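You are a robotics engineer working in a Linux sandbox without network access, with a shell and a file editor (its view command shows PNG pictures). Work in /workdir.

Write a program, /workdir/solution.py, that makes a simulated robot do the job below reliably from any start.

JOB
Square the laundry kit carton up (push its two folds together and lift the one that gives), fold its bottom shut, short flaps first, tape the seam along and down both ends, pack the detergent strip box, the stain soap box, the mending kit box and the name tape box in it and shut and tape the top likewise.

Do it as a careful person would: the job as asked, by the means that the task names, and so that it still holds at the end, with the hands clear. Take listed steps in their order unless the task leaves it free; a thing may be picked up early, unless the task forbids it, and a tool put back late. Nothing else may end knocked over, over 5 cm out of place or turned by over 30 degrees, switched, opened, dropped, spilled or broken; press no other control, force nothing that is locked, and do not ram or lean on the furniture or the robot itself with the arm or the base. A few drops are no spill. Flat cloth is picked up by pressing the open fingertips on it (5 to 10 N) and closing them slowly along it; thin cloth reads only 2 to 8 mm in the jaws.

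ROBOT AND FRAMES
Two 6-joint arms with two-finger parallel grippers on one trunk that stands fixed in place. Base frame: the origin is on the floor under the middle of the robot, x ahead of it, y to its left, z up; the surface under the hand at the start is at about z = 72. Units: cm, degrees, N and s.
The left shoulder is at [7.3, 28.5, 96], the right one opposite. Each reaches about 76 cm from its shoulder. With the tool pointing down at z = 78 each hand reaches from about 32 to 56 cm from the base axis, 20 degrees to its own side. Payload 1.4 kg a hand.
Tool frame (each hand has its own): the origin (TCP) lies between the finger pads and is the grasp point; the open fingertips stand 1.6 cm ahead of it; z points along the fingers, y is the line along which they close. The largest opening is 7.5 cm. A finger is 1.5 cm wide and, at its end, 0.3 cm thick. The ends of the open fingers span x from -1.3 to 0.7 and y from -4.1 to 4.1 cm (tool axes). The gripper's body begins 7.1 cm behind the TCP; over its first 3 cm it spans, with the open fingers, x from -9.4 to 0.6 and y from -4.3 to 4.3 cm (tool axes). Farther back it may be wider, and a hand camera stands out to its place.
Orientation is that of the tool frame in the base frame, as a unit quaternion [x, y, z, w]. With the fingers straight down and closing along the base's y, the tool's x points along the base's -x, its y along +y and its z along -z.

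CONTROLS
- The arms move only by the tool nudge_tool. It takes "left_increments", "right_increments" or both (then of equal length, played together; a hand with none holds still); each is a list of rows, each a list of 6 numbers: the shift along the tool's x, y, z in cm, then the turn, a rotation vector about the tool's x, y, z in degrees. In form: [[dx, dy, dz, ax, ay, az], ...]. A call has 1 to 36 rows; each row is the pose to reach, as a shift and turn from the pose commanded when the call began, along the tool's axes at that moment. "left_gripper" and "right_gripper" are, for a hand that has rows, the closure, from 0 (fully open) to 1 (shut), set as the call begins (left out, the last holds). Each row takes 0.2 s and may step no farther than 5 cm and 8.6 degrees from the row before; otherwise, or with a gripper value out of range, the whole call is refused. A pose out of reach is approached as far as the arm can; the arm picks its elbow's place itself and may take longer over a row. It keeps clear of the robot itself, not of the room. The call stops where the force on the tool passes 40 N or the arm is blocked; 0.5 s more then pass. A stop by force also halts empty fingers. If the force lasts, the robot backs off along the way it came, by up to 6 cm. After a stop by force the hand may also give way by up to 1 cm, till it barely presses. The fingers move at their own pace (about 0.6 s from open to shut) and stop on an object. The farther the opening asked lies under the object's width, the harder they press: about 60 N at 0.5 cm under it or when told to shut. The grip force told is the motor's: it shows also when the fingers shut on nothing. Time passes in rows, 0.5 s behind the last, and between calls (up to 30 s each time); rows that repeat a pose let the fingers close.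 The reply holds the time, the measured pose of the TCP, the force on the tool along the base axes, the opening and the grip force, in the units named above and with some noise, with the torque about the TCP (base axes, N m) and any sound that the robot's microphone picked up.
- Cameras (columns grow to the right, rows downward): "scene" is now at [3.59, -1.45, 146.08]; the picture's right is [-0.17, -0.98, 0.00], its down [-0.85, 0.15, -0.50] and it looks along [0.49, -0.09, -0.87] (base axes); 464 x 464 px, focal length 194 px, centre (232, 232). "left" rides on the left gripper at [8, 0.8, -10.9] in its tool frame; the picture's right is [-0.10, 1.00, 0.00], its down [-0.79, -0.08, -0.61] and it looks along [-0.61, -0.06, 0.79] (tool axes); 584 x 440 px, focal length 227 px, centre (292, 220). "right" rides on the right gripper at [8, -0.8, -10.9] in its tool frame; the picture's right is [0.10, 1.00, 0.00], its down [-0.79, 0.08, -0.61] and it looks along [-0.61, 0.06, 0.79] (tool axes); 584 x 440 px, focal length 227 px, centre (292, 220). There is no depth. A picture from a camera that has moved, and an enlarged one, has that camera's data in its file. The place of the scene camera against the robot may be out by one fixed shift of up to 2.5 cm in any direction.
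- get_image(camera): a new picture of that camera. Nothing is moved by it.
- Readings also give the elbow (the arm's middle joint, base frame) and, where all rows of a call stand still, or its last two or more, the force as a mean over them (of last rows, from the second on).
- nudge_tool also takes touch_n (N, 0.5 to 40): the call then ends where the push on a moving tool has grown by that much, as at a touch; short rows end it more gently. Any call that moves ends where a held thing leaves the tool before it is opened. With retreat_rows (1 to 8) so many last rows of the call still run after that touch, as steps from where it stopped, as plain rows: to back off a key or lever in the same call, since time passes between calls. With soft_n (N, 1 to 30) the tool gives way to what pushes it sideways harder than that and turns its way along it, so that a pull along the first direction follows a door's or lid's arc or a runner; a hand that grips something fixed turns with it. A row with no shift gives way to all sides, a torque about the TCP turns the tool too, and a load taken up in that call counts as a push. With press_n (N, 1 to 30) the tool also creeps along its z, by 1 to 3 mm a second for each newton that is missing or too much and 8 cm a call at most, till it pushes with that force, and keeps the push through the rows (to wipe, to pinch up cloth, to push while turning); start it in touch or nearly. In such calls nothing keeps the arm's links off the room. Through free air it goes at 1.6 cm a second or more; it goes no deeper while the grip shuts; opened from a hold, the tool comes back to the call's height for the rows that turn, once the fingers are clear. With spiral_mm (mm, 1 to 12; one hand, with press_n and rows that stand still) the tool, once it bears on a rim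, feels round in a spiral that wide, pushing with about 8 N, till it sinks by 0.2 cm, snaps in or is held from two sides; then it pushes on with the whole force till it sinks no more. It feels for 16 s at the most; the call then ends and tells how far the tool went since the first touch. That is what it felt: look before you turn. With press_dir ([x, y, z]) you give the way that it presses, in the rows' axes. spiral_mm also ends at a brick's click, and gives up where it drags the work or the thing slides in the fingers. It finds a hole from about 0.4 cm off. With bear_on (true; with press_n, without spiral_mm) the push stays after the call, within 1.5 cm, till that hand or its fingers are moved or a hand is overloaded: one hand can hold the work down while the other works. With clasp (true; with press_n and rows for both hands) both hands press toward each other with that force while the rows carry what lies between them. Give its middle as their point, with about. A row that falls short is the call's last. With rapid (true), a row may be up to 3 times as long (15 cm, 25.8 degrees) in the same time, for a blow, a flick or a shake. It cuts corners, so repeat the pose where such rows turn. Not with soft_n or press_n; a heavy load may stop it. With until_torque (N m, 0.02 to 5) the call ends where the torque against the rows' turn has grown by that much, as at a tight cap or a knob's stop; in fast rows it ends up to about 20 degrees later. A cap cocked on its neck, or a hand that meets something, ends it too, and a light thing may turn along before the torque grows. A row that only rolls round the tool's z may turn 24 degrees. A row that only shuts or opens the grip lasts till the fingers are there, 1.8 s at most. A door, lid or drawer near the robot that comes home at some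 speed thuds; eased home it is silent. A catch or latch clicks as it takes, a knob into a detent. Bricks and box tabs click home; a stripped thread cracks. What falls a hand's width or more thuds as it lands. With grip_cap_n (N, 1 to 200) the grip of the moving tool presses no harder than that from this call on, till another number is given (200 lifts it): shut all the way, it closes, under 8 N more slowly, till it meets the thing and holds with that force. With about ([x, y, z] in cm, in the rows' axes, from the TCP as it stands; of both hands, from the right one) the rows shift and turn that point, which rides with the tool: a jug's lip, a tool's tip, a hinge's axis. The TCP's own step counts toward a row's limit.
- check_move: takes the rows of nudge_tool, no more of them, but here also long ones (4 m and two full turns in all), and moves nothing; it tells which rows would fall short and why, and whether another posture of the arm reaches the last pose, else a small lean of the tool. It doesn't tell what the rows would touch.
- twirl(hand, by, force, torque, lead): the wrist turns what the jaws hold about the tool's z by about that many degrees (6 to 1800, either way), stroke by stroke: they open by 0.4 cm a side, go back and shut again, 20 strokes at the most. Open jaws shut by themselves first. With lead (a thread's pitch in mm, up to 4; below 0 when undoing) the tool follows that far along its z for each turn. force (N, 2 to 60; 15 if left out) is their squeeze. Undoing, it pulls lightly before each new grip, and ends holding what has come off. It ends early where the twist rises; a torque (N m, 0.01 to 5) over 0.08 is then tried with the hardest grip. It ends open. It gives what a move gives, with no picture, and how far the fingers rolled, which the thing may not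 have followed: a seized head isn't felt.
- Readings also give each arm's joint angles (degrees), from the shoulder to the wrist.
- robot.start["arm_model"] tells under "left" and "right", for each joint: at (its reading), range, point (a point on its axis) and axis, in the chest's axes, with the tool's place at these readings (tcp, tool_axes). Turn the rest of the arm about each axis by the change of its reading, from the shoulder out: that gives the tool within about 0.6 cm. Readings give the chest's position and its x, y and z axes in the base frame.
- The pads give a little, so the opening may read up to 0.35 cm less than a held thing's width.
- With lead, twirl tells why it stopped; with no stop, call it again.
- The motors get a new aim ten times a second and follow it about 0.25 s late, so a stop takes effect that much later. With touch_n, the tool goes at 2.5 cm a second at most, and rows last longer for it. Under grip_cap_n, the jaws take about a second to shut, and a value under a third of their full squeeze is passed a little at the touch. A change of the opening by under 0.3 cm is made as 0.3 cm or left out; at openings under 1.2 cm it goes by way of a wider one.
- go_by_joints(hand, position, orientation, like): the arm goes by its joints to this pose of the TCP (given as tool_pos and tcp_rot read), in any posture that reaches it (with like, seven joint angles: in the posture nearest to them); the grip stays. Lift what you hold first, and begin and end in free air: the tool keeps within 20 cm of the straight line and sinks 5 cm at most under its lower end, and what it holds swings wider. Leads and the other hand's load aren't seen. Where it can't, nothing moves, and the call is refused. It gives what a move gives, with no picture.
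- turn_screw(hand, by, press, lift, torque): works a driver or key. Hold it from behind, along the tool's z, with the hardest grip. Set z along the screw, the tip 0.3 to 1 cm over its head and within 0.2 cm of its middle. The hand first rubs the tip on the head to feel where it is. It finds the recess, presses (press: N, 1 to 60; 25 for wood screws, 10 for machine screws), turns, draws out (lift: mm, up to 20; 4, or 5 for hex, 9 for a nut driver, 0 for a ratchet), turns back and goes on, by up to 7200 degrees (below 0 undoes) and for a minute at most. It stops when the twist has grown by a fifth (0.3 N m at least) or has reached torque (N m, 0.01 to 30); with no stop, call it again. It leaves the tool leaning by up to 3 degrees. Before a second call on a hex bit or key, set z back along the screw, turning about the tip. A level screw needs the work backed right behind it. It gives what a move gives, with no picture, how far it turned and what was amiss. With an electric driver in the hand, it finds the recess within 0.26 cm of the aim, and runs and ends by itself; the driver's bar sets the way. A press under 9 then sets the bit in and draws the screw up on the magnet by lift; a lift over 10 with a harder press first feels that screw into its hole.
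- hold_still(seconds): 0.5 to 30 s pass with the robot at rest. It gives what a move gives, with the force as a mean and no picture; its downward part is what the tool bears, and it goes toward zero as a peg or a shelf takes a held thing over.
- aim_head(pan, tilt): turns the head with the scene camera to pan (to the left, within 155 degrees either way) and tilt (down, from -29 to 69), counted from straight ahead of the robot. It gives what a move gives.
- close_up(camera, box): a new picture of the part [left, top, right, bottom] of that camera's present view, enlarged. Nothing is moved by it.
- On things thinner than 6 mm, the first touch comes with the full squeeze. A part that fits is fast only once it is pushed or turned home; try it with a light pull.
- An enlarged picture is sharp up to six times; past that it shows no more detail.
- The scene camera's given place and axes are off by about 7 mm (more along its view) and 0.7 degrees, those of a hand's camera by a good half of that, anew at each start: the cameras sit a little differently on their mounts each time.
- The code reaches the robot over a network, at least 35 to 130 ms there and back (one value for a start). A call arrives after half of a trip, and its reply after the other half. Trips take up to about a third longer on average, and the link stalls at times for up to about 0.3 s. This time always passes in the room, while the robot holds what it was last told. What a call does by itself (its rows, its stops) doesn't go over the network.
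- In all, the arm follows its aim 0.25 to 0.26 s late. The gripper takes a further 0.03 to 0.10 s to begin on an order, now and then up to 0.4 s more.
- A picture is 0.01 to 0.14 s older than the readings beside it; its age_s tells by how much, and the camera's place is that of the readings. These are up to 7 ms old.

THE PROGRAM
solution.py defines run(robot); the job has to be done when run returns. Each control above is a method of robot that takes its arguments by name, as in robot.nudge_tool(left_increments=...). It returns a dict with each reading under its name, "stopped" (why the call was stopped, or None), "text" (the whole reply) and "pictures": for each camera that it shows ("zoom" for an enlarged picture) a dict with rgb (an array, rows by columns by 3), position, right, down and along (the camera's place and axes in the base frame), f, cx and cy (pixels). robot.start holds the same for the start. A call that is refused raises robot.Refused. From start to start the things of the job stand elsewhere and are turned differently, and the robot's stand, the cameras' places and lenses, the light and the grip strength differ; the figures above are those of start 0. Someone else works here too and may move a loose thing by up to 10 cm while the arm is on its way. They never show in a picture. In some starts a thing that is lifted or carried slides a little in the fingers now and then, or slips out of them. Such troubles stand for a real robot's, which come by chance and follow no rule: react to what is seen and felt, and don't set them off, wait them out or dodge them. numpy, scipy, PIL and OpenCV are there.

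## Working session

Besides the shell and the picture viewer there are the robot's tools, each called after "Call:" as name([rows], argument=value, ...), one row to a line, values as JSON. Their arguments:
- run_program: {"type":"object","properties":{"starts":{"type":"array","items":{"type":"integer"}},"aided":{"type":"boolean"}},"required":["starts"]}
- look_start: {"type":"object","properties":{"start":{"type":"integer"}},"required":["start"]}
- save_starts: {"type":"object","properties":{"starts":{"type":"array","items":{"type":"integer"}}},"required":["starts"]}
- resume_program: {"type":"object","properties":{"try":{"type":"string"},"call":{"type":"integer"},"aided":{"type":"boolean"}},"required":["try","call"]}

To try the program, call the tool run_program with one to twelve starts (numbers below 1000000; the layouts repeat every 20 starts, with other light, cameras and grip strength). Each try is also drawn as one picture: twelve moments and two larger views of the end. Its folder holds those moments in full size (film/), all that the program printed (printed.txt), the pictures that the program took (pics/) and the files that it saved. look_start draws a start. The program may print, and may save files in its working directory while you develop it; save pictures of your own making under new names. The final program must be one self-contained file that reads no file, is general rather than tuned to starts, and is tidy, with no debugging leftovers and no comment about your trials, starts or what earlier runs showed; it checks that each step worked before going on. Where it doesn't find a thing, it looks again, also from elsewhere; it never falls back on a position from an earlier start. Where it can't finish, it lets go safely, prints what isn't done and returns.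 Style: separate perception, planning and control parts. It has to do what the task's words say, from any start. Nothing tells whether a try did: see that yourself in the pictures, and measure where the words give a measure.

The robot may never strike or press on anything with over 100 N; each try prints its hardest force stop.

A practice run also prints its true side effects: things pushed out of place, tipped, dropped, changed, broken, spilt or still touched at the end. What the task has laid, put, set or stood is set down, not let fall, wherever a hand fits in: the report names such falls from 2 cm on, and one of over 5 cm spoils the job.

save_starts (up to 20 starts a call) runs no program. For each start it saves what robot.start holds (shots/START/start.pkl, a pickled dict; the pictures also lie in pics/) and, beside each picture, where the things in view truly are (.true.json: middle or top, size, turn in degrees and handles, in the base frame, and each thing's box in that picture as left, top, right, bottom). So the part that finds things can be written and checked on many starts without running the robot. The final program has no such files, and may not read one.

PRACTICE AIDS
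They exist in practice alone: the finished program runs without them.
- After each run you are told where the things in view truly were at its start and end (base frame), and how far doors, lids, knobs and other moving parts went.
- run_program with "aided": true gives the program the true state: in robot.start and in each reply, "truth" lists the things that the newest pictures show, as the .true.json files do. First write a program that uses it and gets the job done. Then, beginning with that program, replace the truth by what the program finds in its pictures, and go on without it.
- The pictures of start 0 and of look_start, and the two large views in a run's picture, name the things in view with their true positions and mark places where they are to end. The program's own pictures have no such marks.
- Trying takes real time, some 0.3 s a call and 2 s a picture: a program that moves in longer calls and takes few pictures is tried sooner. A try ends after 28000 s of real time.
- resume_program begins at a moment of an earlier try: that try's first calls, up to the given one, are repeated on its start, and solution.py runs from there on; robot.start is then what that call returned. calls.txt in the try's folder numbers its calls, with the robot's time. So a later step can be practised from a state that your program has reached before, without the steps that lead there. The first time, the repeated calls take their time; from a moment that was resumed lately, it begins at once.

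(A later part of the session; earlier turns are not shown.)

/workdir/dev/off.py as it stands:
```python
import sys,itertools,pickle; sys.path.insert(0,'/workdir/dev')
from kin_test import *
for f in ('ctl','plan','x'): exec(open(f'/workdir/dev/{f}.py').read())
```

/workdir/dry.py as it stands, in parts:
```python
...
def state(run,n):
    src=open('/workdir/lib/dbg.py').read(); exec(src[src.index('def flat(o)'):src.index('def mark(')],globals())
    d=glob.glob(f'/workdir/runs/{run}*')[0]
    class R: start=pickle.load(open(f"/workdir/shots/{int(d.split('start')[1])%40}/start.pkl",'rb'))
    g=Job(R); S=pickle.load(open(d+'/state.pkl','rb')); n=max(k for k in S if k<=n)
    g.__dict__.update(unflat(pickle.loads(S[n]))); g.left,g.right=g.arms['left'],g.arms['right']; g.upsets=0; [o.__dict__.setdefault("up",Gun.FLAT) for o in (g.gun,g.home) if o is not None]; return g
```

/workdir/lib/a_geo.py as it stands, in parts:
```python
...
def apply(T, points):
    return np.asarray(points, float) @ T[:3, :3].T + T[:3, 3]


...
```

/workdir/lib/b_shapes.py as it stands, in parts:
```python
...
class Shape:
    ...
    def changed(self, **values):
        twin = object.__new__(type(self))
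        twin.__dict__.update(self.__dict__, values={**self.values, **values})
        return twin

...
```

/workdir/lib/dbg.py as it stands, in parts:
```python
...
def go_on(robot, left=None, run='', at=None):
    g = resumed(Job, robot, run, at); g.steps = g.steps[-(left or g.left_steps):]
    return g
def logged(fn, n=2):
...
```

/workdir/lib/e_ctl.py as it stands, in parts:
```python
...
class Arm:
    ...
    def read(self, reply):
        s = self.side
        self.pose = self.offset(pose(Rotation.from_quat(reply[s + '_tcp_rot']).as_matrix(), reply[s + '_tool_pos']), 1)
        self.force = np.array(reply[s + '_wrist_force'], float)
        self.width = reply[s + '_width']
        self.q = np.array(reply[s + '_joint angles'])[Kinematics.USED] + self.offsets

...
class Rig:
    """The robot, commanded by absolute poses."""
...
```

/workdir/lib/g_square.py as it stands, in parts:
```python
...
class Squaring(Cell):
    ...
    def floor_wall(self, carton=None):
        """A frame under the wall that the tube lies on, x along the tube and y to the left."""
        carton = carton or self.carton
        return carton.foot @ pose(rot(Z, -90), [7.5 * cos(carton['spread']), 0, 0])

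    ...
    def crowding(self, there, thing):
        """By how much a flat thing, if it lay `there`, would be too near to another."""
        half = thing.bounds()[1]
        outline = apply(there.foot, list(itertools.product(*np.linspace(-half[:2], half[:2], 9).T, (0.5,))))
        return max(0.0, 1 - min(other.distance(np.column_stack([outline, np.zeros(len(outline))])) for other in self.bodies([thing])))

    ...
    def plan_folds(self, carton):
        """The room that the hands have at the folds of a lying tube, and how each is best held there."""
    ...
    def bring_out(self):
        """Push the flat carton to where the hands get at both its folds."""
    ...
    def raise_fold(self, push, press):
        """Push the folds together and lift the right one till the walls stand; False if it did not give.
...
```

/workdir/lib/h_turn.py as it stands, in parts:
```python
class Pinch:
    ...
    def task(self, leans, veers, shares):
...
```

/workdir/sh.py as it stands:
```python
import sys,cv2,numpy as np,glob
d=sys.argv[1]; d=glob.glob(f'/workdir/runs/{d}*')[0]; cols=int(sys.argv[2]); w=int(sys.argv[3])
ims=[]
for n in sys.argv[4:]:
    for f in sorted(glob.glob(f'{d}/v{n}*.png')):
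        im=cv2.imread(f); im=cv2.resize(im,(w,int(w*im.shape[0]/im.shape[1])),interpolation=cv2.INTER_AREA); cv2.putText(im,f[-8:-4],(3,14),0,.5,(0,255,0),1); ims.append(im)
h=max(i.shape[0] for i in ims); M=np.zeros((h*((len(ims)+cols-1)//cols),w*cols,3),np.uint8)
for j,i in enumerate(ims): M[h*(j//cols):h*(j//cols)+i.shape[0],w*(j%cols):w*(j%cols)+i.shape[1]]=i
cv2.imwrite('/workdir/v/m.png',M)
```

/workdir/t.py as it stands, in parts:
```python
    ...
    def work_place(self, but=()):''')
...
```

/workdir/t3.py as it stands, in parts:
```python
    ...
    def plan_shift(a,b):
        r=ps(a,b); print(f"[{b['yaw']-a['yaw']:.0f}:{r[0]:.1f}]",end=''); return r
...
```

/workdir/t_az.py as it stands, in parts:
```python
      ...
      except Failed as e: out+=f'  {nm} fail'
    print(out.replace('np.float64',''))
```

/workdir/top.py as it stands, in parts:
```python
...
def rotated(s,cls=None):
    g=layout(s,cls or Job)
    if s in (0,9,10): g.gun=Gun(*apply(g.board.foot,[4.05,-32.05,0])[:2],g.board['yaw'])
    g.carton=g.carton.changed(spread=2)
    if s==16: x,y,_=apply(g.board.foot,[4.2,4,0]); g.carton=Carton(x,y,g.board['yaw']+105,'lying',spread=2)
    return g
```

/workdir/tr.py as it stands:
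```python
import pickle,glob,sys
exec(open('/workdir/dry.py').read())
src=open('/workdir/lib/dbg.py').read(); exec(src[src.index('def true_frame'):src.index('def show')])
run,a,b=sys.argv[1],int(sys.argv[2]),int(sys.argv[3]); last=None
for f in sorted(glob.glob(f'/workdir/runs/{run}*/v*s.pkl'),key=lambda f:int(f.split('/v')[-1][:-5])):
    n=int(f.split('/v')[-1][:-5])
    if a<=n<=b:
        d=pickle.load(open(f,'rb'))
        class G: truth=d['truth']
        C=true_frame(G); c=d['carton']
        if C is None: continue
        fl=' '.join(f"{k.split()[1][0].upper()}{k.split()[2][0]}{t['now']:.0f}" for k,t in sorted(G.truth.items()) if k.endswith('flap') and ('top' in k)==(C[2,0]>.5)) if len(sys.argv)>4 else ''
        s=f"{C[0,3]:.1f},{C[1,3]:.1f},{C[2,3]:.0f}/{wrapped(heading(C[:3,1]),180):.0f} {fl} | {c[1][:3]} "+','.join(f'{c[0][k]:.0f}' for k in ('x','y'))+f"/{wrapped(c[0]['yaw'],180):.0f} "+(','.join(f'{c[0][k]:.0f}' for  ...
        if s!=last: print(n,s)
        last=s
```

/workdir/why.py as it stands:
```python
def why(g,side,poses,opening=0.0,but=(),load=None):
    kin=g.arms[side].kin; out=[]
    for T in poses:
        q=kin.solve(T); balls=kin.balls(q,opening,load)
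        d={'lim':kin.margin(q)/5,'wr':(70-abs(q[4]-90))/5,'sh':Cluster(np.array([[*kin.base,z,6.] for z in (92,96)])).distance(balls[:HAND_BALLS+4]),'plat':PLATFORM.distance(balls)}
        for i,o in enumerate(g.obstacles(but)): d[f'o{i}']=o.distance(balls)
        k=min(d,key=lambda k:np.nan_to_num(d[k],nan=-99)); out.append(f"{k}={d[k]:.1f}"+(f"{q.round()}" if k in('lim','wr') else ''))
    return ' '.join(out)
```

View /workdir/v/m.png

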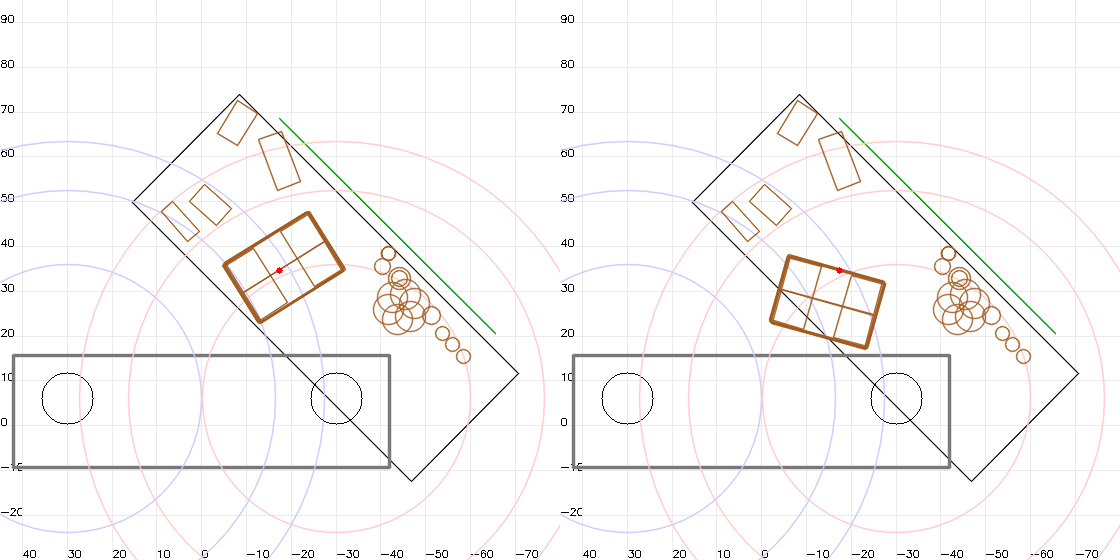

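```bash
cd /workdir; for d in runs/12[5-9]_* runs/13[0-4]_*; do if grep -q "^  tip" $d/log.txt 2>/dev/null; then n=$(grep -A12 "^  tip" $d/log.txt | grep -m1 "^#" | cut -d' ' -f1 | tr -d '#'); echo "== $d $(grep '^  tip' $d/log.txt | tr -d '\n' | sed 's/np.float64//g')"; python3 tr.py $(basename $d) $((n-36)) $n | tail -4; fi; done 2>&1 | cut -c1-120
```

```text
== runs/126_start36   tip {-538: (1.9), -358: (1.0)}  tip {-547: (2.6)}
454 34.5,-8.0,86/-89  | sti 35,-8/-88 
466 36.4,-8.1,81/82  | lyi 37,-8/82 
471 36.4,-8.1,81/82  | lyi 37,-8/83 
483 36.1,-8.2,78/83  | upr 37,-8/82 
== runs/126_start39   tip {-536: (1.8), -356: (1.9)}  tip {-357: (1.9), -177: (1.8)}  tip {-370: (1.3), -190: (2.2)}  ti
431 36.9,-7.5,86/81  | sti 38,-8/80 
442 36.4,-7.2,81/87  | lyi 37,-8/82 
446 36.4,-7.3,81/87  | lyi 37,-8/86 
459 36.6,-7.4,78/85  | upr 37,-8/82 
== runs/134_start30   tip {-557: (1.3), -377: (0.7)}  tip {-560: (1.9)}
371 33.9,-16.9,86/74  | sti 34,-17/73 
383 32.3,-15.8,81/71  | lyi 35,-17/72 
387 32.3,-15.8,81/71  | lyi 33,-16/70 
399 27.1,-14.6,78/75  | upr 35,-17/72 
== runs/134_start36   tip {-538: (1.9), -358: (1.0)}  tip {-547: (2.6)}
422 34.2,-8.0,86/-89  | sti 34,-8/-88 
434 36.5,-8.0,81/82  | lyi 37,-8/82 
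439 36.5,-8.0,81/82  | lyi 37,-8/83 
451 36.1,-8.1,78/83  | upr 37,-8/82 
```

```bash
cd /workdir; cat lib/dbg.py | sed -n 1,157p; python3 tr.py 134_start30 367 399 f | cut -c1-200 | tail -40; cat tr.py
```

```text
# ---- development aids (not part of the final program)
import pickle, time
np.set_printoptions(precision=2, suppress=True, linewidth=170)
_call, _play = Rig.call, Rig.play
Rig.n = 0; Rig.VERBOSE = False
def call(self, name, **kw):
    self.n += 1
    r = _call(self, name, **kw)
    self.truth = {t['name'].replace('laundry kit carton', 'c'): t for t in r.get('truth') or []} or getattr(self, 'truth', {})
    return r
def play(self, rows, grip, options):
    for side, way in rows.items():
        k = self.arms[side].kin; q = k.solve(np.array(way)); m = k.margin(q)
        if m.min() < 1.1: print('!! limit', side, q[m.argmin()].round())
    held = self.right.load is not None and isinstance(self.right.held, Gun)
    try: why = _play(self, rows, grip, options)
    finally:
        t = self.truth.get('red tape gun')
        if held and t:
            a, r = self.right, self.reply; F = inv(a.pose @ inv(a.hold)); f = lambda v: ','.join(f'{x:.1f}' for x in v)
            with open('grip.txt', 'a') as o: o.write(f"#{self.n} {r['t']:.0f}s rows={len(rows.get('right', []))} z={a.pose[2, 3]:.0f} up={f(F[:3, 2])} h={f(apply(F, t['handles'][0]))} c={f(apply(F, t['centre']))} F={f(a.force)} ff={r['right_finger_force']} w={a.width} {r.get('heard', '')} {str(r['stopped'] or '')[:90]}\n")
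    if self.VERBOSE or (why and 'touch_n' not in options):
        s = f"#{self.n}"
        for side in rows:
            a = self.arms[side]
            F = inv(getattr(self, 'ref', np.eye(4))); pt = TIP; f = lambda v: ','.join(f'{x:.1f}' for x in v)
            s += f" {side[0].upper()} p={f(apply(F @ a.pose, pt))} c={f(apply(F @ a.aim, pt))} F={','.join(f'{x:.0f}' for x in F[:3, :3] @ a.force)}" + (f" w={a.width}" if a.width > .1 else '')
        s += ''.join(f" {n.split()[1][0].upper()}{n.split()[2][0]}={t['now']:.0f}" for n, t in sorted(self.truth.items()) if 'now' in t and (n == 'c left wall' and abs(t['now'] - 90) > 3 or n.endswith('flap') and abs(t['now'] - self.__dict__.setdefault('was', {}).get(n, 0)) > 3 and not self.was.update({n: t['now']})))
        C = true_frame(self) if getattr(self, 'body', 0) else None
        if C is not None and self.body == 2: s += f" C={f(apply(F, C[:3, 3])[:2])}/{wrapped(heading(F[:3, :3] @ C[:3, 1]), 180):.0f}" + (f" tilt={math.degrees(math.acos(min(1, abs(C[2, 0])))):.0f}" if abs(C[2, 0]) < .999 else '')
        elif C is not None: s += f" C={f(C[:3, 3])} top={f(C[:3, 0])} tilt={math.degrees(math.asin(np.clip(C[2, 0], -1, 1))):.0f} seam={wrapped(heading(C[:3, 1]), 180):.0f}/{math.degrees(math.asin(np.clip(C[2, 1], -1, 1))):.0f}"
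        print(s, self.reply.get('heard', ''), ('STOP ' + why[8:70] + ''.join(f' q={self.arms[s].q.round()}' for s in rows if 'meet' in why)) if why else '')
    return why
Rig.call, Rig.play = call, play
_view_of = Cell.view_of
def view_of(self, camera, picture):
    v = _view_of(self, camera, picture); v.n = self.n
    name = f'v{self.n:03d}{camera[0]}'
    cv2.imwrite(name + '.png', v.rgb[..., ::-1])
    pickle.dump(dict(pic={k: x for k, x in picture.items() if k != 'rgb'}, T=v.T, clear=np.packbits(v.clear), cam=camera, truth=getattr(self, 'truth', {}), board=self.board and self.board.values,
                     carton=self.carton and (self.carton.values, self.carton.stance), posture=getattr(v, 'posture', None), tag=getattr(self, 'tag', '')), open(name + '.pkl', 'wb'))
    return v
Cell.view_of = view_of
SKIP = ('steps', 'robot', 'lenses', 'reply', 'saved')
def flat(o):
    if isinstance(o, (Shape, Arm, Kinematics)): return ('obj', type(o).__name__, flat(o.__dict__))
    if isinstance(o, dict): return {k: flat(v) for k, v in o.items()}
    return o
def unflat(o):
    if isinstance(o, tuple) and len(o) == 3 and isinstance(o[0], str) and o[0] == 'obj':
        x = object.__new__(globals()[o[1]]); x.__dict__.update(unflat(o[2])); return x
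    if isinstance(o, dict): return {k: unflat(v) for k, v in o.items()}
    return o
def mark(self, tag=''):
    self.saved = getattr(self, 'saved', {})
    self.saved[self.n] = pickle.dumps(flat({k: v for k, v in self.__dict__.items() if k not in SKIP + ('left', 'right')}))
    pickle.dump(self.saved, open('state.pkl', 'wb'))
def resumed(cls, robot, run='', at=None):
    import glob, os
    best = []
    for f in [f for f in sorted(glob.glob(f'/workdir/runs/{run}*/state.pkl'))[::-1] if int(f.split('/')[3].split('_')[0]) >= 75][:200]:
        for n, b in pickle.load(open(f, 'rb')).items():
            if at and n != at: continue
            arms = pickle.loads(b)['arms']
            best.append((round(sum(np.abs(a[2]['q'] - a[2]['offsets'] - np.array(robot.start[s + '_joint angles'])[Kinematics.USED]).sum() for s, a in arms.items()), 1), len(best), os.path.dirname(f), n))
    miss, _, d, n = min(best); print('resumed', d[-11:], n, miss)
    class R: start = pickle.load(open(f"/workdir/shots/{int(d.split('start')[1]) % 40}/start.pkl", 'rb'))
    g = cls(R); g.robot = robot; g.saved = pickle.load(open(d + '/state.pkl', 'rb'))
    g.__dict__.update(unflat(pickle.loads(g.saved[n]))); g.left, g.right = g.arms['left'], g.arms['right']
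    for a in g.arms.values(): a.kin.range[2, 0] = Kinematics.STRETCHED + a.offsets[2]; [a.__dict__.setdefault(k, None) for k in ('astray', 'held', 'hold')]
    for o in (g.gun, g.home):
        if o is not None: o.__dict__.setdefault('up', Gun.FLAT)
    for k, v in g.packets.items(): g.packets[k] = Packet(v['x'], v['y'], v['yaw'], k)
    if 'left_tool_pos' in robot.start: g.reply = robot.start
    g.upsets = 0
    if miss > 3:
        for a in g.arms.values(): a.read(robot.start); a.astray = True
    return g
Cell.mark = mark
def true_frame(g):
    loc = {'front': [0, 0, -7.67], 'back': [0, 0, 7.67], 'left': [0, 11.15, 0], 'right': [0, -11.15, 0]}
    a, b = [], []
    for n, t in g.truth.items():
        w = n.split()
        if n == 'c': a.append(loc['front']); b.append(t['centre'])
        elif w[0] == 'c' and w[-1] == 'wall': a.append(loc[w[1]]); b.append(t['centre'])
        elif w[0] == 'c' and w[-1] == 'flap':
            h = (5.05 if w[1] in ('front', 'back') else 4.65) * (1 if w[2] == 'top' else -1)
            a.append(np.add(loc[w[1]], [h, 0, 0])); b.append(t['pivot'])
    if len(a) < 3 or abs(g.truth.get('c left wall', {'now': 90})['now'] - 90) > 20: return None
    a, b = np.array(a, float), np.array(b, float)
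    R = Rotation.align_vectors(b - b.mean(0), a - a.mean(0))[0].as_matrix()
    return pose(R, b.mean(0) - R @ a.mean(0))
def show(g, tag=''):
    C = true_frame(g); s = f"#{g.n} {g.reply['t']:.0f}s {tag}"
    if C is not None: s += f" {C[0, 3]:.0f},{C[1, 3]:.0f},{C[2, 3]:.0f}/{wrapped(heading(C[:3, 1]), 180):.0f}"
    for n, t in sorted(g.truth.items()):
        w = n.split()
        if 'now' in t and (n == 'c left wall' or (w[-1] == 'flap' and abs(t['now']) > 1.5)):
            if abs(t['now'] - g.__dict__.setdefault('shown', {}).get(n, 0)) > 2.5: s += f" {w[1][0].upper()}{w[2][0]}={t['now']:.0f}"; g.shown[n] = t['now']
    if g.carton: s += f" | {g.carton['x']:.0f},{g.carton['y']:.0f}/{wrapped(g.carton['yaw'], 180):.0f} " + ','.join(f'{g.carton[k]:.0f}' for k in ('spread',) + Carton.UPPER)
    s += ' ' + ' '.join(sorted({w for h in g.heard for w in re.findall('rip|snap|thud|crack|click', h)})); g.heard = []
    print(s)
Cell.show = show
_fitted = fitted
def fitted(shape, views, *a, **k):
    r = _fitted(shape, views, *a, **k)
    if r[1] < 0.55 or Rig.VERBOSE: print('  fit', getattr(shape, 'name', type(shape).__name__)[:6], round(r[1], 2), len(views), getattr(shape, 'up', ''))
    return r
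_ranked, _choose_pair = Cell.ranked, choose_pair
def plan(self, side, options, way, least=-0.5, **limits):
    _, left, choice, _ = self.ranked(side, options, way, **limits)[0]
    if left < 1 or Rig.VERBOSE: print('  plan', way.__qualname__.split('.')[1], side, round(left, 1), choice)
    if left < least: raise Failed(f'the {side} arm has no room for its next move')
    return choice
def choose_pair(*a, **k):
    r = _choose_pair(*a, **k)
    if r[0] < 1 or Rig.VERBOSE: print('  pair', round(r[0], 1), r[1:])
    return r
Cell.plan = plan
def steps(g, *names):
    for name in names:
        try: (getattr(g, name) if isinstance(name, str) else name)()
        except Failed as e: print('FAILED', e); g.show(); return False
        g.show(name if isinstance(name, str) else ''); g.mark()
    return True
_move = Rig.move
Rig.SPLIT = False
def move(self, left=None, right=None, **k):
    n = max(len(w) if isinstance(w, list) else 1 for w in (left, right))
    if not Rig.SPLIT or n == 1 or k.get('spin') == 42: return _move(self, left, right, **k)
    for i in range(n):
        why = _move(self, *(w[min(i, len(w) - 1)] if isinstance(w, list) else w for w in (left, right)), **{**k, 'hold': k.get('hold', 0) * (i == n - 1)})
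        if why: return why
Rig.move = move

_persist = Job.persist
def persist(self, step, *a):
    n = self.n
    try: return _persist(self, step, *a)
    finally:
      if self.n > max(n, getattr(self, 'last_shown', 0)) or step is self.steps[0][1]:
        self.n > getattr(self, 'last_shown', 0) and self.show(getattr(step, '__name__', '')[:6]); self.last_shown = self.n; self.left_steps = len(self.steps) - (step is self.steps[0][1]); self.mark()
Job.persist = persist
def go_on(robot, left=None, run='', at=None):
    g = resumed(Job, robot, run, at); g.steps = g.steps[-(left or g.left_steps):]
    return g
def logged(fn, n=2):
    import builtins
    log = open('log.txt', 'w'); say = builtins.print; last = []
    def quiet(*a, **k):
        say(*a, file=log, flush=True); last.append(' '.join(map(str, a))[:150])
    globals()['print'] = quiet
    try: fn()
    finally: say('\n'.join(last[-n:]))
367 33.9,-16.9,86/74 Bb90 Fb91 Lb94 Rb100 | sti 35,-17/72 90,90,90,90,90
371 33.9,-16.9,86/74 Bb90 Fb91 Lb94 Rb100 | sti 34,-17/73 90,90,90,90,90
383 32.3,-15.8,81/71 Bb90 Lb94 Rb99 | lyi 35,-17/72 90,90,90,90,90
387 32.3,-15.8,81/71 Bb90 Lb94 Rb99 | lyi 33,-16/70 90,90,90,90,90
399 27.1,-14.6,78/75 Bt1 Ft1 Lt0 Rt1 | upr 35,-17/72 90,0,0,0,0
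import pickle,glob,sys
exec(open('/workdir/dry.py').read())
src=open('/workdir/lib/dbg.py').read(); exec(src[src.index('def true_frame'):src.index('def show')])
run,a,b=sys.argv[1],int(sys.argv[2]),int(sys.argv[3]); last=None
for f in sorted(glob.glob(f'/workdir/runs/{run}*/v*s.pkl'),key=lambda f:int(f.split('/v')[-1][:-5])):
    n=int(f.split('/v')[-1][:-5])
    if a<=n<=b:
        d=pickle.load(open(f,'rb'))
        class G: truth=d['truth']
        C=true_frame(G); c=d['carton']
        if C is None: continue
        fl=' '.join(f"{k.split()[1][0].upper()}{k.split()[2][0]}{t['now']:.0f}" for k,t in sorted(G.truth.items()) if k.endswith('flap') and ('top' in k)==(C[2,0]>.5)) if len(sys.argv)>4 else ''
        s=f"{C[0,3]:.1f},{C[1,3]:.1f},{C[2,3]:.0f}/{wrapped(heading(C[:3,1]),180):.0f} {fl} | {c[1][:3]} "+','.join(f'{c[0][k]:.0f}' for k in ('x','y'))+f"/{wrapped(c[0]['yaw'],180):.0f} "+(','.join(f'{c[0][k]:.0f}' for k in ('spread',)+Carton.UPPER) if fl else '')
        if s!=last: print(n,s)
        last=s
```

```bash
cd /workdir; cat lib/e_ctl.py
```

```text
# ======================================================================================
# Control
# ======================================================================================

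class Failed(Exception):
    """A step could not be done."""


class Upset(Failed):
    """A step has to be begun afresh: a thing was moved, has slipped or was in the way."""


class Slip(Upset):
    """A held thing has left the fingers."""


class Refusal(Upset):
    """The robot did not take a call."""


class Arm:
    """One arm's state. Its poses are the true ones: `offsets` is what its joints stand off their readings."""

    def __init__(self, side, start):
        self.side, self.way = side, 1 if side == 'left' else -1
        self.kin = Kinematics(start['arm_model'][side], np.array(start['chest position']))
        self.offsets, self.busy, self.astray = np.zeros(6), False, False
        self.held, self.hold, self.load = None, None, None  # the thing as it lay, the hand's pose on it, balls that fill it
        self.read(start)
        self.aim = self.pose.copy()
        self.mount = inv(self.pose) @ camera_pose(start['pictures'][side])

    def offset(self, T, sign):
        q = self.kin.solve(T)
        moved = self.kin.forward(np.nan_to_num(q) + sign * self.offsets)
        return np.where(np.isnan(q).any(-1)[..., None, None], T, moved)

    def calibrate(self, offsets, mount):
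        aim, now = self.offset(np.array([self.aim, self.pose]), -1)
        self.kin.range = self.kin.range + offsets[:, None]
        self.offsets, self.q, self.mount = self.offsets + offsets, self.q + offsets, self.mount @ mount
        self.aim, self.pose = self.offset(np.array([aim, now]), 1)

    def read(self, reply):
        s = self.side
        self.pose = self.offset(pose(Rotation.from_quat(reply[s + '_tcp_rot']).as_matrix(), reply[s + '_tool_pos']), 1)
        self.force = np.array(reply[s + '_wrist_force'], float)
        self.width = reply[s + '_width']
        self.q = np.array(reply[s + '_joint angles'])[Kinematics.USED] + self.offsets

    @property
    def tip(self):
        return apply(self.pose, TIP)

    def balls(self):
        return self.kin.balls(self.q, self.width, self.load)


class Rig:
    """The robot, commanded by absolute poses."""

    def __init__(self, robot):
        self.robot = robot
        self.left, self.right = Arm('left', robot.start), Arm('right', robot.start)
        self.arms = {'left': self.left, 'right': self.right}
        self.reply = robot.start
        self.heard = []

    def other(self, side):
        return self.right if side == 'left' else self.left

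    def call(self, name, **arguments):
        try:
            reply = getattr(self.robot, name)(**arguments)
        except self.robot.Refused as refusal:
            raise Refusal(f'a call was refused ({refusal})') from None
        if 'left_tool_pos' in reply:
            self.reply = reply
            for arm in self.arms.values():
                arm.read(reply)
        if reply.get('heard'):
            self.heard.append(str(reply['heard']))
        return reply

    def jump(self, side, aim):
        """Send an arm in free air to a near pose by its joints; False if that is refused."""
        arm = self.arms[side]
        told = arm.offset(aim, -1)
        try:
            self.call('go_by_joints', hand=side, position=told[:3, 3].tolist(),
                      orientation=Rotation.from_matrix(told[:3, :3]).as_quat().tolist(), like=self.reply[side + '_joint angles'])
        except Refusal:
            return False
        arm.aim, arm.astray = aim, False
        return True

    def settle(self, side):
        """After a stop, tell an arm in free air its aim afresh, so that the steps that follow count from a known pose."""
        arm = self.arms[side]
        if arm.astray or (arm.load is None and gap(arm.aim, arm.pose)[0] > 2.2):
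            if not self.jump(side, arm.kin.reachable(shifted(arm.pose, 0.5 * Z))):
                arm.aim = arm.pose.copy()

    def wait(self, seconds):
        self.call('hold_still', seconds=seconds)

    def move(self, left=None, right=None, speed=15.0, spin=35.0, grip=None, hold=0, **options):
        """Run the hands through their waypoints together; returns why it stopped early, or None."""
        paths = {side: [self.arms[side].aim, *self.arms[side].kin.reachable(np.reshape(way, (-1, 4, 4)))]
                 for side, way in (('left', left), ('right', right)) if way is not None}
        legs = max(len(path) for path in paths.values())
        paths = {side: path + [path[-1]] * (legs - len(path)) for side, path in paths.items()}
        rows = {side: [] for side in paths}
        for i in range(1, legs):
            gaps = [gap(path[i - 1], path[i]) for path in paths.values()]
            n = max(1, math.ceil(max(max(d / min(0.2 * speed, 4.5), a / min(0.2 * spin, 8.0)) for d, a in gaps) - 1e-6))
            for side, path in paths.items():
                rows[side] += [between(path[i - 1], path[i], (k + 1) / n) for k in range(n)]
        rows = {side: way + [way[-1]] * hold for side, way in rows.items()}
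        total = len(next(iter(rows.values())))
        size = math.ceil(total / math.ceil(total / 36))
        for first in range(0, total, size):
            why = self.play({side: way[first:first + size] for side, way in rows.items()}, grip or {}, options)
            if why:
                return why
        return None

    def reach(self, **arguments):
        """A move that has to get through."""
        if self.move(**arguments):
            raise Upset('an arm was held up')

    def play(self, rows, grip, options):
        arguments = dict(options)
        for side, way in rows.items():
            told = self.arms[side].offset(np.array([self.arms[side].aim] + way), -1)
            for i in range(1, len(told)):
                excess = max(np.divide(gap(told[i - 1], told[i]), (4.9, 8.5)))
                if excess > 1:
                    told[i] = between(told[i - 1], told[i], 1 / excess)
                    way[i - 1] = self.arms[side].offset(told[i], 1)
            steps = inv(told[0]) @ told[1:]
            arguments[side + '_increments'] = np.hstack([steps[:, :3, 3], rotvec(steps[:, :3, :3])]).round(3).tolist()
            if side in grip:
                arguments[side + '_gripper'] = float(np.clip(1 - grip[side] / OPEN, 0, 1))
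        reply = self.call('nudge_tool', **arguments)
        short = [key for key in reply if 'out of reach' in key]
        if short:
            self.wait(0.6)
        for side, way in rows.items():
            arm = self.arms[side]
            if any(side in key for key in short):
                arm.aim, arm.astray = arm.pose.copy(), True
            elif reply['stopped']:
                arm.aim, arm.astray = self.aim_after_stop(arm, [arm.aim] + way, reply['stopped']), True
            else:
                arm.aim = way[-1]
        for arm in self.arms.values():
            gone = f'({arm.side} hand): the held thing left' in str(reply['stopped'])
            if arm.load is not None and (gone or arm.width < 1.0):
                arm.load = None
                raise Slip(f'the {arm.held.name} has slipped out of the fingers')
        return reply['stopped'] or (str(reply[short[0]]) if short else None)

    @staticmethod
    def aim_after_stop(arm, rows, why):
        """After a touch the command lies on the rows, as far along as the tool got; else it lies at the tool."""
        if "on the row's line" not in why:
            return arm.pose.copy()
        last = min(int(re.search(r'row (\d+)', why).group(1)), len(rows) - 1)
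        near = [between(rows[i], rows[i + 1], s) for i in range(max(0, last - 4), last) for s in np.linspace(0, 1, 21)]
        return min(near, key=lambda T: np.hypot(*np.multiply(gap(T, arm.pose), (1, 0.1))))

    def servo(self, left=None, right=None, tries=3, within=0.3, limit=22.0, sideways=False, **options):
        """Bring the soft arms to poses by adding their present lag to the command; True when they got there."""
        goals = {side: T for side, T in (('left', left), ('right', right)) if T is not None}
        for _ in range(tries):
            aims = {}
            for side, T in goals.items():
                arm = self.arms[side]
                lag = arm.aim[:3, 3] - arm.pose[:3, 3]
                if sideways:
                    lag[2] = np.clip(lag[2], -0.8, 1.2)
                aims[side] = pose(arm.aim[:3, :3] @ arm.pose[:3, :3].T @ T[:3, :3], T[:3, 3] + lag)
            if self.move(**aims, **options):
                return False
            misses = [self.arms[side].tip - apply(T, TIP) for side, T in goals.items()]
            if max(np.linalg.norm(miss[:2] if sideways else miss) for miss in misses) < within:
                return True
            if max(np.linalg.norm(self.arms[side].force) for side in goals) > limit:
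                break
        return False

    def march(self, left=None, right=None, limit=16.0):
        """Push through waypoints one by one, making up for the arms' lag; False if that took too much force."""
        ways = {side: way for side, way in (('left', left), ('right', right)) if way is not None}
        for goals in zip(*ways.values()):
            self.servo(**dict(zip(ways, goals)), tries=2, within=0.6, limit=limit, sideways=True, speed=4)
            if self.reply['stopped'] or max(np.linalg.norm(self.arms[side].force) for side in ways) > limit:
                return False
        return True

    def follow(self, side, postures, goal, **options):
        """Move one arm along straight lines of its joints to a pose."""
        kin, way = self.arms[side].kin, []
        for a, b in zip(postures, postures[1:]):
            way += list(kin.forward(np.linspace(a, b, int(np.abs(b - a).max() / 5.5) + 2)[1:]))
        return self.move(**{side: way[:-1] + [goal]}, **{'speed': 22, 'spin': 42, **options})
```

```bash
cd /workdir; sed -n '383,402p' runs/134_start30/calls.txt | cut -c1-260; ls runs/134_start30/film; python3 sh.py 134_start30 4 330 383s 387s 387l 387r 399s 399l 399r 401s
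```

```text
383 866.4 s close_up
384 866.6 s get_image
385 866.8 s get_image
386 874.5 s nudge_tool
387 874.7 s close_up
388 874.8 s get_image
389 875.0 s get_image
390 876.6 s nudge_tool
391 877.7 s nudge_tool
392 879.7 s nudge_tool
393 885.4 s nudge_tool
394 887.1 s nudge_tool
395 888.3 s nudge_tool
396 892.6 s nudge_tool
397 899.4 s nudge_tool
398 901.2 s nudge_tool
399 901.4 s close_up
400 901.5 s get_image
401 901.8 s get_image
402 907.4 s nudge_tool
00_0s.png
01_28s.png
02_67s.png
03_92s.png
04_138s.png
05_180s.png
06_268s.png
07_337s.png
08_516s.png
09_641s.png
10_833s.png
11_907s.png
```

View /workdir/v/m.png

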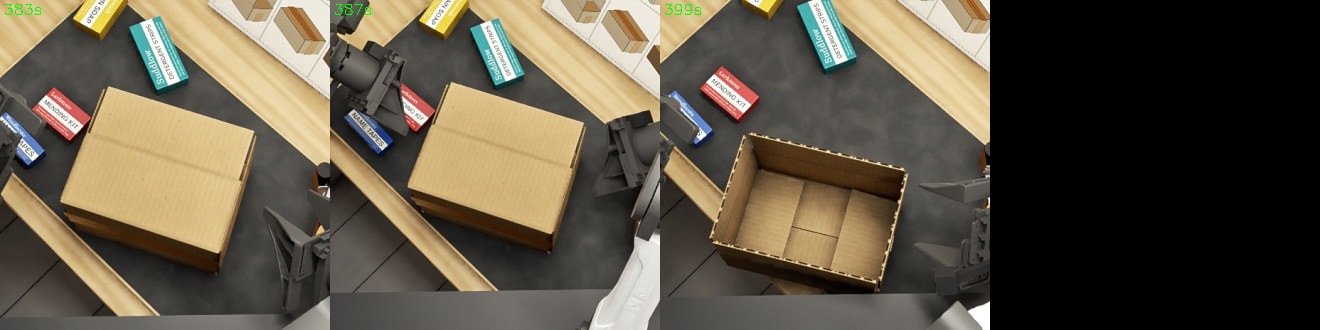

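```bash
cd /workdir; cat > t4.py <<'E'
exec(open('/workdir/dry.py').read()); exec(open('why.py').read()); exec(open('top.py').read())
g=state('134_start30',401); c=g.carton; w=g.work_place()
for p in ((30,-26),w,(33,-20),(31,-17)):
    out=[]
    for turn in (73,51,33,15,0,-20,-50):
        r=g.plan_shift(c,c.changed(x=p[0],y=p[1],yaw=c['yaw']+turn)); out.append(round(r[0],1))
    print(np.round(p),out)
l,P,C=g.plan_shift(c,c.changed(x=w[0],y=w[1]))
for pin,ch in zip(P,C): print(ch,why(g,pin.arm.side,pin.task((38,),(0,),(0.6,))[1](*ch),but=[g.carton]))
for s in (0,9,10):
    g=rotated(s); print(s,g.board.values)
    for x,y in ((0,4),(2,4),(0,7),(2,7),(4,4),(-2,4)):
        row=[]
        for turn in (12,18,24,30,36,42):
            X_,Y_,_=apply(g.board.foot,[x,y,0]); c=g.carton.changed(x=X_,y=Y_,yaw=g.board['yaw']+90+turn)
            f,l,r=g.plan_folds(c); B=g.floor_wall(c)
            row.append(f"{f:4.1f} l{l[1]},{l[2]} r{r[0]},{r[1]} c{g.crowding(c,g.carton):.0f}")
        print((x,y),' | '.join(row))
E
python3 t4.py
cat > lib/x3.py <<'E'
def run(robot):
    g = go_on(robot, 9, '134_start29')
    def go():
        g.bring_out()
        Rig.VERBOSE = True; Rig.SPLIT = True
        g.ref = g.floor_wall()
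        print(g.raise_fold(27, 7))
    logged(go)
E
./mkj x3
```

```text
[ 30 -26] [np.float64(-1.1), np.float64(-1.5), np.float64(-1.0), np.float64(0.8), np.float64(3.2), np.float64(3.7), np.float64(-2.0)]
[ 35. -17.] [np.float64(0.3), np.float64(0.5), np.float64(1.8), np.float64(3.1), np.float64(4.0), np.float64(4.0), np.float64(-1.1)]
[ 33 -20] [np.float64(-0.9), np.float64(0.0), np.float64(1.5), np.float64(2.6), np.float64(3.5), np.float64(4.0), np.float64(-0.2)]
[ 31 -17] [np.float64(0.1), np.float64(2.0), np.float64(2.3), np.float64(3.9), np.float64(4.0), np.float64(4.0), np.float64(-1.3)]
(0, 38, 0, 0.6) wr=6.9[ 35.  27. 104.  35.  55. -14.] wr=6.5[ 40.  34. 106.  21.  52.  -8.] wr=6.4[39. 36. 99. 25. 52. -9.] wr=6.3[ 38.  43.  87.  32.  52. -10.] wr=6.3[ 37.  48.  80.  34.  51. -11.] wr=6.8[ 33.  42.  78.  46.  54. -17.]
(-60, 28, 30, 0.6) lim=6.0[-24.  11. 131.  57.  68.  19.] plat=6.4 o3=7.0 o3=6.5 o2=4.7 o2=4.4
0 {'x': 29.0, 'y': -27.9, 'yaw': -47.0}
(0, 4) -1.3 l20,22 r-25,15 c2 |  0.4 l10,13 r-25,-7 c2 |  1.1 l10,13 r-25,-7 c2 |  1.7 l10,13 r-25,0 c2 |  1.6 l10,13 r-25,8 c2 |  1.1 l10,13 r-12,8 c2
(2, 4)  0.6 l20,22 r-25,-7 c2 |  1.1 l10,22 r-25,-7 c2 |  1.6 l10,13 r-25,0 c2 |  1.8 l10,13 r-25,8 c2 |  1.4 l10,13 r-25,15 c2 |  0.4 l10,13 r-12,15 c2
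(0, 7)  1.4 l20,22 r-25,-7 c2 |  2.5 l10,22 r-25,-7 c2 |  2.5 l10,13 r-25,0 c2 |  2.5 l10,13 r-25,8 c2 |  2.4 l10,13 r-12,8 c2 |  1.9 l10,13 r-12,15 c2
(2, 7)  2.4 l20,22 r-25,-7 c2 |  2.4 l20,22 r-25,0 c2 |  2.5 l10,13 r-25,8 c2 |  2.5 l10,13 r-25,15 c2 |  1.6 l10,13 r0,15 c2 |  1.0 l10,13 r0,15 c2
(4, 4)  1.2 l30,22 r-25,-7 c2 |  1.5 l20,22 r-25,0 c2 |  1.9 l10,13 r-25,8 c2 |  1.5 l10,13 r-25,15 c2 |  0.4 l10,13 r0,15 c2 | -0.9 l10,13 r0,15 c2
(-2, 4) -2.0 l10,22 r-25,15 c2 | -1.0 l10,22 r-25,-7 c2 |  0.3 l10,13 r-25,-7 c2 |  1.3 l10,13 r-25,-7 c2 |  1.9 l10,13 r-25,0 c2 |  1.3 l10,13 r0,0 c2
9 {'x': 30.5, 'y': -28.2, 'yaw': -45.0}
(0, 4)  1.0 l20,22 r-25,-7 c1 |  2.2 l10,13 r-25,-7 c1 |  2.3 l10,13 r-25,0 c0 |  2.0 l10,13 r0,0 c1 |  2.0 l10,13 r-12,8 c1 |  1.8 l0,13 r0,8 c1
(2, 4)  2.4 l20,22 r-25,-7 c1 |  2.5 l10,22 r-25,0 c0 |  2.4 l10,13 r-25,8 c0 |  2.5 l10,13 r-25,15 c0 |  1.8 l10,13 r-12,15 c0 |  1.0 l0,13 r0,15 c1
(0, 7)  2.4 l20,22 r-25,-7 c2 |  2.5 l10,22 r-12,-7 c2 |  2.5 l10,13 r-25,0 c2 |  2.5 l10,13 r-25,8 c2 |  2.5 l10,13 r-25,15 c2 |  2.5 l10,13 r0,15 c2
(2, 7)  2.4 l20,22 r-25,0 c2 |  2.4 l20,22 r-25,8 c2 |  2.5 l10,13 r-25,8 c2 |  2.5 l10,13 r-12,15 c2 |  2.3 l10,13 r0,15 c1 |  1.0 l10,13 r0,15 c2
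(4, 4)  2.1 l30,22 r-25,0 c2 |  2.4 l20,22 r-25,8 c1 |  2.5 l10,22 r-25,15 c0 |  1.5 l10,13 r0,15 c0 |  0.4 l10,13 r0,15 c0 | -0.9 l0,13 r0,15 c0
(-2, 4) -0.4 l10,22 r-25,-7 c1 |  0.8 l10,13 r-25,-7 c1 |  2.1 l10,13 r-25,-7 c1 |  2.2 l10,13 r0,-7 c1 |  2.5 l10,13 r-12,0 c2 |  2.5 l0,13 r-25,8 c2
10 {'x': 30.9, 'y': -27.0, 'yaw': -44.0}
(0, 4)  1.5 l20,22 r-25,-7 c1 |  2.4 l10,13 r-25,-7 c0 |  2.5 l10,13 r-25,0 c0 |  2.5 l10,13 r0,0 c0 |  2.4 l10,13 r-12,8 c0 |  1.8 l0,13 r-12,15 c0
(2, 4)  2.4 l20,22 r-25,-7 c2 |  2.4 l10,13 r-25,0 c0 |  2.5 l10,13 r-25,8 c0 |  2.5 l10,13 r-25,15 c0 |  1.8 l10,13 r-12,15 c0 |  1.0 l0,13 r0,15 c0
(0, 7)  2.4 l20,22 r-25,-7 c2 |  2.5 l10,22 r-25,0 c0 |  2.5 l10,13 r-12,0 c0 |  2.5 l10,13 r-12,8 c0 |  2.5 l10,13 r-12,15 c2 |  2.5 l10,13 r0,15 c2
(2, 7)  2.4 l20,22 r-25,0 c2 |  2.5 l10,22 r-25,8 c2 |  2.5 l10,13 r-25,15 c0 |  2.5 l10,13 r-12,15 c0 |  2.3 l10,13 r0,15 c0 |  1.0 l10,13 r0,15 c1
(4, 4)  2.4 l20,22 r-25,0 c2 |  2.4 l20,22 r-25,8 c2 |  2.5 l10,13 r-25,15 c1 |  1.9 l10,13 r0,15 c1 |  0.4 l10,13 r0,15 c0 | -0.9 l0,13 r0,15 c0
(-2, 4)  0.1 l10,22 r-25,-7 c0 |  1.3 l10,13 r-25,-7 c0 |  2.5 l10,13 r-25,-7 c0 |  2.5 l10,13 r-25,0 c0 |  2.5 l10,13 r0,0 c0 |  2.5 l0,13 r-25,8 c0
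```

Call:
resume_program(try="134_start29", call=42, aided=true)

```text
start 29: the program ran to its end; ended at 191 s after 54 calls; force stops 0; side effects: none; picture: runs/135_start29/film.png
truly, at the start (base frame, cm): detergent strip box middle [61.3, -19.2, 74.3], turned -7.0 degrees; laundry kit carton inside top [32.6, -18.3, 80.7], turned -135.0 degrees; stain soap box middle [55.6, 2.4, 74.4], turned -75.0 degrees; mending kit box middle [40.7, -3.8, 74.0], turned 131.0 degrees; name tape box middle [45.0, 4.0, 74.1], turned -138.0 degrees; laundry kit carton back wall middle [25.2, -32.1, 74.0], turned to 178.0 degrees (shut 90.0, open 0.0); black work board middle [30.5, -28.2, 72.4], turned -135.0 degrees; laundry kit carton left bottom flap middle [32.3, -13.0, 73.7], turned to 0.0 degrees (shut 90.0, open 0.0); laundry kit carton back bottom flap middle [18.9, -25.8, 74.0], turned to 0.0 degrees (shut 90.0, open 0.0); laundry kit carton back top flap middle [31.5, -38.3, 74.0], turned to 0.0 degrees (shut 90.0, open 0.0); laundry kit carton left wall middle [38.3, -19.0, 73.7], turned to 2.0 degrees (shut 90.0, open 0.0); laundry kit carton front bottom flap middle [29.5, -15.2, 73.1], turned to 0.0 degrees (shut 90.0, open 0.0); laundry kit carton front top flap middle [42.1, -27.7, 73.1], turned to 0.0 degrees (shut 90.0, open 0.0); laundry kit carton left top flap middle [44.3, -25.0, 73.7], turned to 0.0 degrees (shut 90.0, open 0.0); carton leaflet middle [50.9, -55.4, 85.3], turned -144.0 degrees; red tape gun middle [7.5, -51.8, 75.8], turned -45.0 degrees
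truly, at the end (base frame, cm): laundry kit carton middle [36.0, -25.5, 73.1], turned -118.0 degrees; detergent strip box middle [61.3, -19.2, 74.3], turned -7.0 degrees; laundry kit carton inside top [32.1, -23.4, 80.7], turned -118.0 degrees; stain soap box middle [55.6, 2.4, 74.4], turned -75.0 degrees; mending kit box middle [60.5, -8.2, 74.0], turned -1.0 degrees; name tape box middle [45.0, 4.0, 74.1], turned -138.0 degrees; laundry kit carton left wall middle [37.7, -22.4, 73.8], turned to 2.8 degrees (shut 90.0, open 0.0); laundry kit carton left top flap middle [45.2, -26.4, 73.8], turned to 0.0 degrees (shut 90.0, open 0.0); laundry kit carton left bottom flap middle [30.2, -18.3, 73.9], turned to -0.6 degrees (shut 90.0, open 0.0); laundry kit carton back wall middle [28.9, -38.7, 74.2], turned to 177.2 degrees (shut 90.0, open 0.0); laundry kit carton front top flap middle [43.8, -29.7, 73.1], turned to 0.0 degrees (shut 90.0, open 0.0); laundry kit carton front bottom flap middle [28.2, -21.2, 73.1], turned to 0.4 degrees (shut 90.0, open 0.0); black work board middle [30.5, -28.2, 72.4], turned -135.0 degrees; laundry kit carton back bottom flap middle [21.1, -34.4, 74.2], turned to 0.4 degrees (shut 90.0, open 0.0); laundry kit carton back top flap middle [36.7, -42.9, 74.2], turned to 0.1 degrees (shut 90.0, open 0.0); carton leaflet middle [50.9, -55.4, 85.3], turned -144.0 degrees
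truly, parts that move: laundry kit carton back wall turns from 90 (shut) to 0 (open) degrees: 178 at the start, 156.3 to 178 on the way, 177.2 at the end; laundry kit carton left bottom flap turns from 90 (shut) to 0 (open) degrees: 0 at the start, -0.7 to 0 on the way, -0.6 at the end; laundry kit carton back bottom flap turns from 90 (shut) to 0 (open) degrees: 0 at the start, 0 to 5.2 on the way, 0.4 at the end; laundry kit carton back top flap turns from 90 (shut) to 0 (open) degrees: 0 at the start, 0 to 0.1 on the way, 0.1 at the end; laundry kit carton left wall turns from 90 (shut) to 0 (open) degrees: 2 at the start, 2 to 23.8 on the way, 2.8 at the end; laundry kit carton front bottom flap turns from 90 (shut) to 0 (open) degrees: 0 at the start, 0 to 2.1 on the way, 0.4 at the end; laundry kit carton front top flap turns from 90 (shut) to 0 (open) degrees: 0 at the start, 0 to 0 on the way, 0 at the end; laundry kit carton left top flap turns from 90 (shut) to 0 (open) degrees: 0 at the start, 0 to 0 on the way, 0 at the end
resumed 134_start29 42 0.0
#96 L p=-0.6,10.5,1.4 c=-0.2,10.4,1.6 F=2,-1,-0 R p=0.0,-12.5,13.9 c=0.1,-12.7,13.9 F=1,-0,-0 Lw=3  
True
```

```bash
cd /workdir; grep -v "fit\|plan" runs/135_start29/log.txt | cut -c1-170 | tail -n +12
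```

```text
#70 L p=-0.1,12.3,0.6 c=-0.3,12.5,0.2 F=2,0,4 R p=0.1,-28.2,-0.3 c=-0.0,-28.1,-0.3 F=1,-1,3 Lw=2  
#71 L p=-0.4,10.9,0.6 c=-0.4,10.4,0.5 F=0,1,1 R p=0.0,-27.6,-0.3 c=-0.1,-26.2,-0.3 F=-2,-4,5 Lw=2  
#72 L p=-0.6,10.4,0.7 c=-0.7,8.0,1.3 F=2,8,4 R p=0.2,-27.2,-0.2 c=-0.4,-24.3,0.2 F=0,-12,-1 Lw=2  
  push 10 0.11 [6. 6. 4.] [ -6. -10.  -1.]
#73 L p=-0.6,10.4,0.7 c=-0.7,8.0,1.3 F=2,10,3 R p=0.2,-27.2,-0.2 c=-0.4,-24.3,0.2 F=-1,-10,-1 Lw=2  
  push 10 0.11 [7. 7. 3.] [-6. -8. -1.]
#74 L p=-0.5,11.0,0.4 c=-1.2,11.3,-0.6 F=1,1,8 R p=0.1,-27.4,-0.3 c=-0.1,-26.5,-0.3 F=1,-3,1 Lw=2  
  push 2 -0.15 [2. 0. 8.] [-1. -4.  1.]
#75 L p=-0.8,9.7,0.6 c=-2.7,2.9,2.6 F=-1,27,9 R p=0.3,-26.8,-0.1 c=-1.3,-19.8,1.3 F=1,-28,1 Lw=3  
  push 27 0.05 [13. 24.  9.] [-14. -25.   1.]
#76 L p=-0.8,9.7,0.6 c=-2.7,2.9,2.6 F=-1,27,10 R p=0.3,-26.6,1.9 c=-1.2,-19.5,3.7 F=1,-25,2 Lw=11  
  push 27 0.05 [13. 24. 10.] [-12. -22.   2.]
#77 L p=-0.6,10.2,0.7 c=-1.2,5.6,2.3 F=3,15,5 R p=0.2,-26.1,4.3 c=-0.7,-21.6,5.1 F=1,-14,2 Lw=20  
#78 L p=-0.6,10.4,0.8 c=-0.9,7.0,1.8 F=2,12,7 R p=0.2,-25.6,6.3 c=-0.4,-21.8,7.0 F=-0,-14,-7 Bb=5 Lw=24  
#79 L p=-1.1,8.5,1.3 c=-0.8,8.0,1.5 F=1,1,-0 R p=-0.2,-21.1,9.3 c=-0.2,-20.9,9.6 F=0,0,-0 Bb=0 Lw=3  
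#80 L p=-1.2,9.3,0.9 c=-0.7,9.2,1.1 F=3,-0,-1 R p=-0.2,-18.9,11.9 c=0.0,-19.0,12.0 F=0,-2,-0 Lw=3  
#81 L p=-0.7,10.0,0.9 c=-0.6,9.9,0.9 F=0,-1,1 R p=-0.0,-16.0,13.9 c=0.1,-16.0,13.9 F=-0,-1,0 Lw=3  
#82 L p=-0.5,10.6,0.9 c=-0.5,10.6,0.7 F=-1,-0,1 R p=0.0,-12.7,14.7 c=0.2,-12.7,14.8 F=1,-1,0 Lw=3  
#83 L p=-0.6,10.8,0.7 c=-0.4,10.9,0.3 F=2,-1,2 R p=-0.0,-20.6,12.7 c=-0.0,-20.7,12.5 F=-0,1,0 Lw=3  
#84 L p=-0.6,10.8,0.7 c=-0.4,10.9,0.3 F=2,-1,1 R p=0.0,-25.1,9.1 c=-0.0,-25.2,9.0 F=-0,-0,-0 Lw=3  
#85 L p=-0.6,10.8,0.7 c=-0.4,10.9,0.3 F=2,-1,1 R p=0.0,-27.7,4.8 c=-0.0,-28.0,4.9 F=-0,-0,-0 Lw=3  
#86 L p=-0.6,10.8,0.7 c=-0.4,10.9,0.3 F=2,-1,1 R p=-0.1,-27.7,1.3 c=0.0,-27.9,1.3 F=-1,-0,0 Lw=3  
#87 L p=-0.7,10.4,0.7 c=-0.4,10.4,0.5 F=-1,1,0 R p=-0.3,-25.5,1.4 c=-0.2,-25.6,1.5 F=1,-1,0 Lw=3  
#88 L p=-1.5,6.0,2.1 c=-1.1,5.9,2.1 F=-1,-0,0 R p=-1.1,-22.3,2.6 c=-1.1,-22.1,2.7 F=-1,-0,0 Lw=3  
#89 L p=-1.3,5.7,2.6 c=-1.2,5.6,2.3 F=-3,0,0 R p=-1.2,-21.5,4.9 c=-1.1,-21.5,5.0 F=0,1,-0 Lw=3  
#90 L p=-1.1,6.6,2.1 c=-0.9,7.0,1.8 F=-2,0,-0 R p=-0.8,-21.5,6.7 c=-0.7,-21.6,6.7 F=1,-1,-0 Lw=3  
#91 L p=-1.2,7.8,1.5 c=-0.8,8.0,1.5 F=-1,-1,0 R p=-0.5,-20.7,9.1 c=-0.4,-20.7,9.0 F=0,-0,-1 Lw=3  
#92 L p=-0.9,8.9,1.3 c=-0.7,9.2,1.1 F=1,-0,-1 R p=-0.4,-18.9,11.3 c=-0.2,-18.9,11.3 F=0,-0,-0 Lw=3  
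#93 L p=-1.0,10.0,0.8 c=-0.6,9.9,0.9 F=2,-0,-1 R p=-0.1,-16.0,13.0 c=0.0,-16.0,13.1 F=-1,0,0 Lw=3  
#94 L p=-0.8,10.6,0.8 c=-0.5,10.6,0.7 F=1,-0,-1 R p=0.0,-12.5,13.9 c=0.1,-12.7,13.9 F=1,0,1 Lw=3  
#95 L p=-0.6,10.5,1.4 c=-0.2,10.4,1.6 F=2,-0,-1 R p=0.0,-12.5,13.9 c=0.1,-12.7,13.9 F=-0,-0,-0 Lw=3  
#96 L p=-0.6,10.5,1.4 c=-0.2,10.4,1.6 F=2,-1,-0 R p=0.0,-12.5,13.9 c=0.1,-12.7,13.9 F=1,-0,-0 Lw=3  
True
```

```bash
cd /workdir; ls runs/135_start29/film; sed -n '30,40p' runs/135_start29/calls.txt | cut -c1-60; grep -n "^7[5-9] " runs/135_start29/calls.txt; python3 - <<'E'
import cv2,glob,numpy as np
fs=sorted(glob.glob('/workdir/runs/135_start29/film/*'))[-6:]
ims=[cv2.resize(cv2.imread(f)[180:440,130:464],None,fx=1.3,fy=1.3) for f in fs]
for im,f in zip(ims,fs): cv2.putText(im,f[-11:],(5,20),0,.6,(0,255,0),2)
cv2.imwrite('/workdir/v/m.png',np.vstack([np.hstack(ims[:3]),np.hstack(ims[3:])]))
E
```

```text
00_0s.png
01_14s.png
02_34s.png
03_55s.png
04_69s.png
05_86s.png
06_100s.png
07_114s.png
08_128s.png
09_153s.png
10_172s.png
11_191s.png
30 73.3 s nudge_tool
31 79.9 s nudge_tool
32 86.1 s nudge_tool
33 86.1 s close_up
34 86.2 s get_image
35 87.4 s nudge_tool
36 89.4 s nudge_tool
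37 93.1 s nudge_tool
38 94.5 s nudge_tool
39 100.2 s nudge_tool
40 103.0 s nudge_tool
75:75 160.3 s nudge_tool
76:76 162.2 s nudge_tool
77:77 163.4 s nudge_tool
78:78 164.3 s nudge_tool
79:79 165.7 s nudge_tool
```

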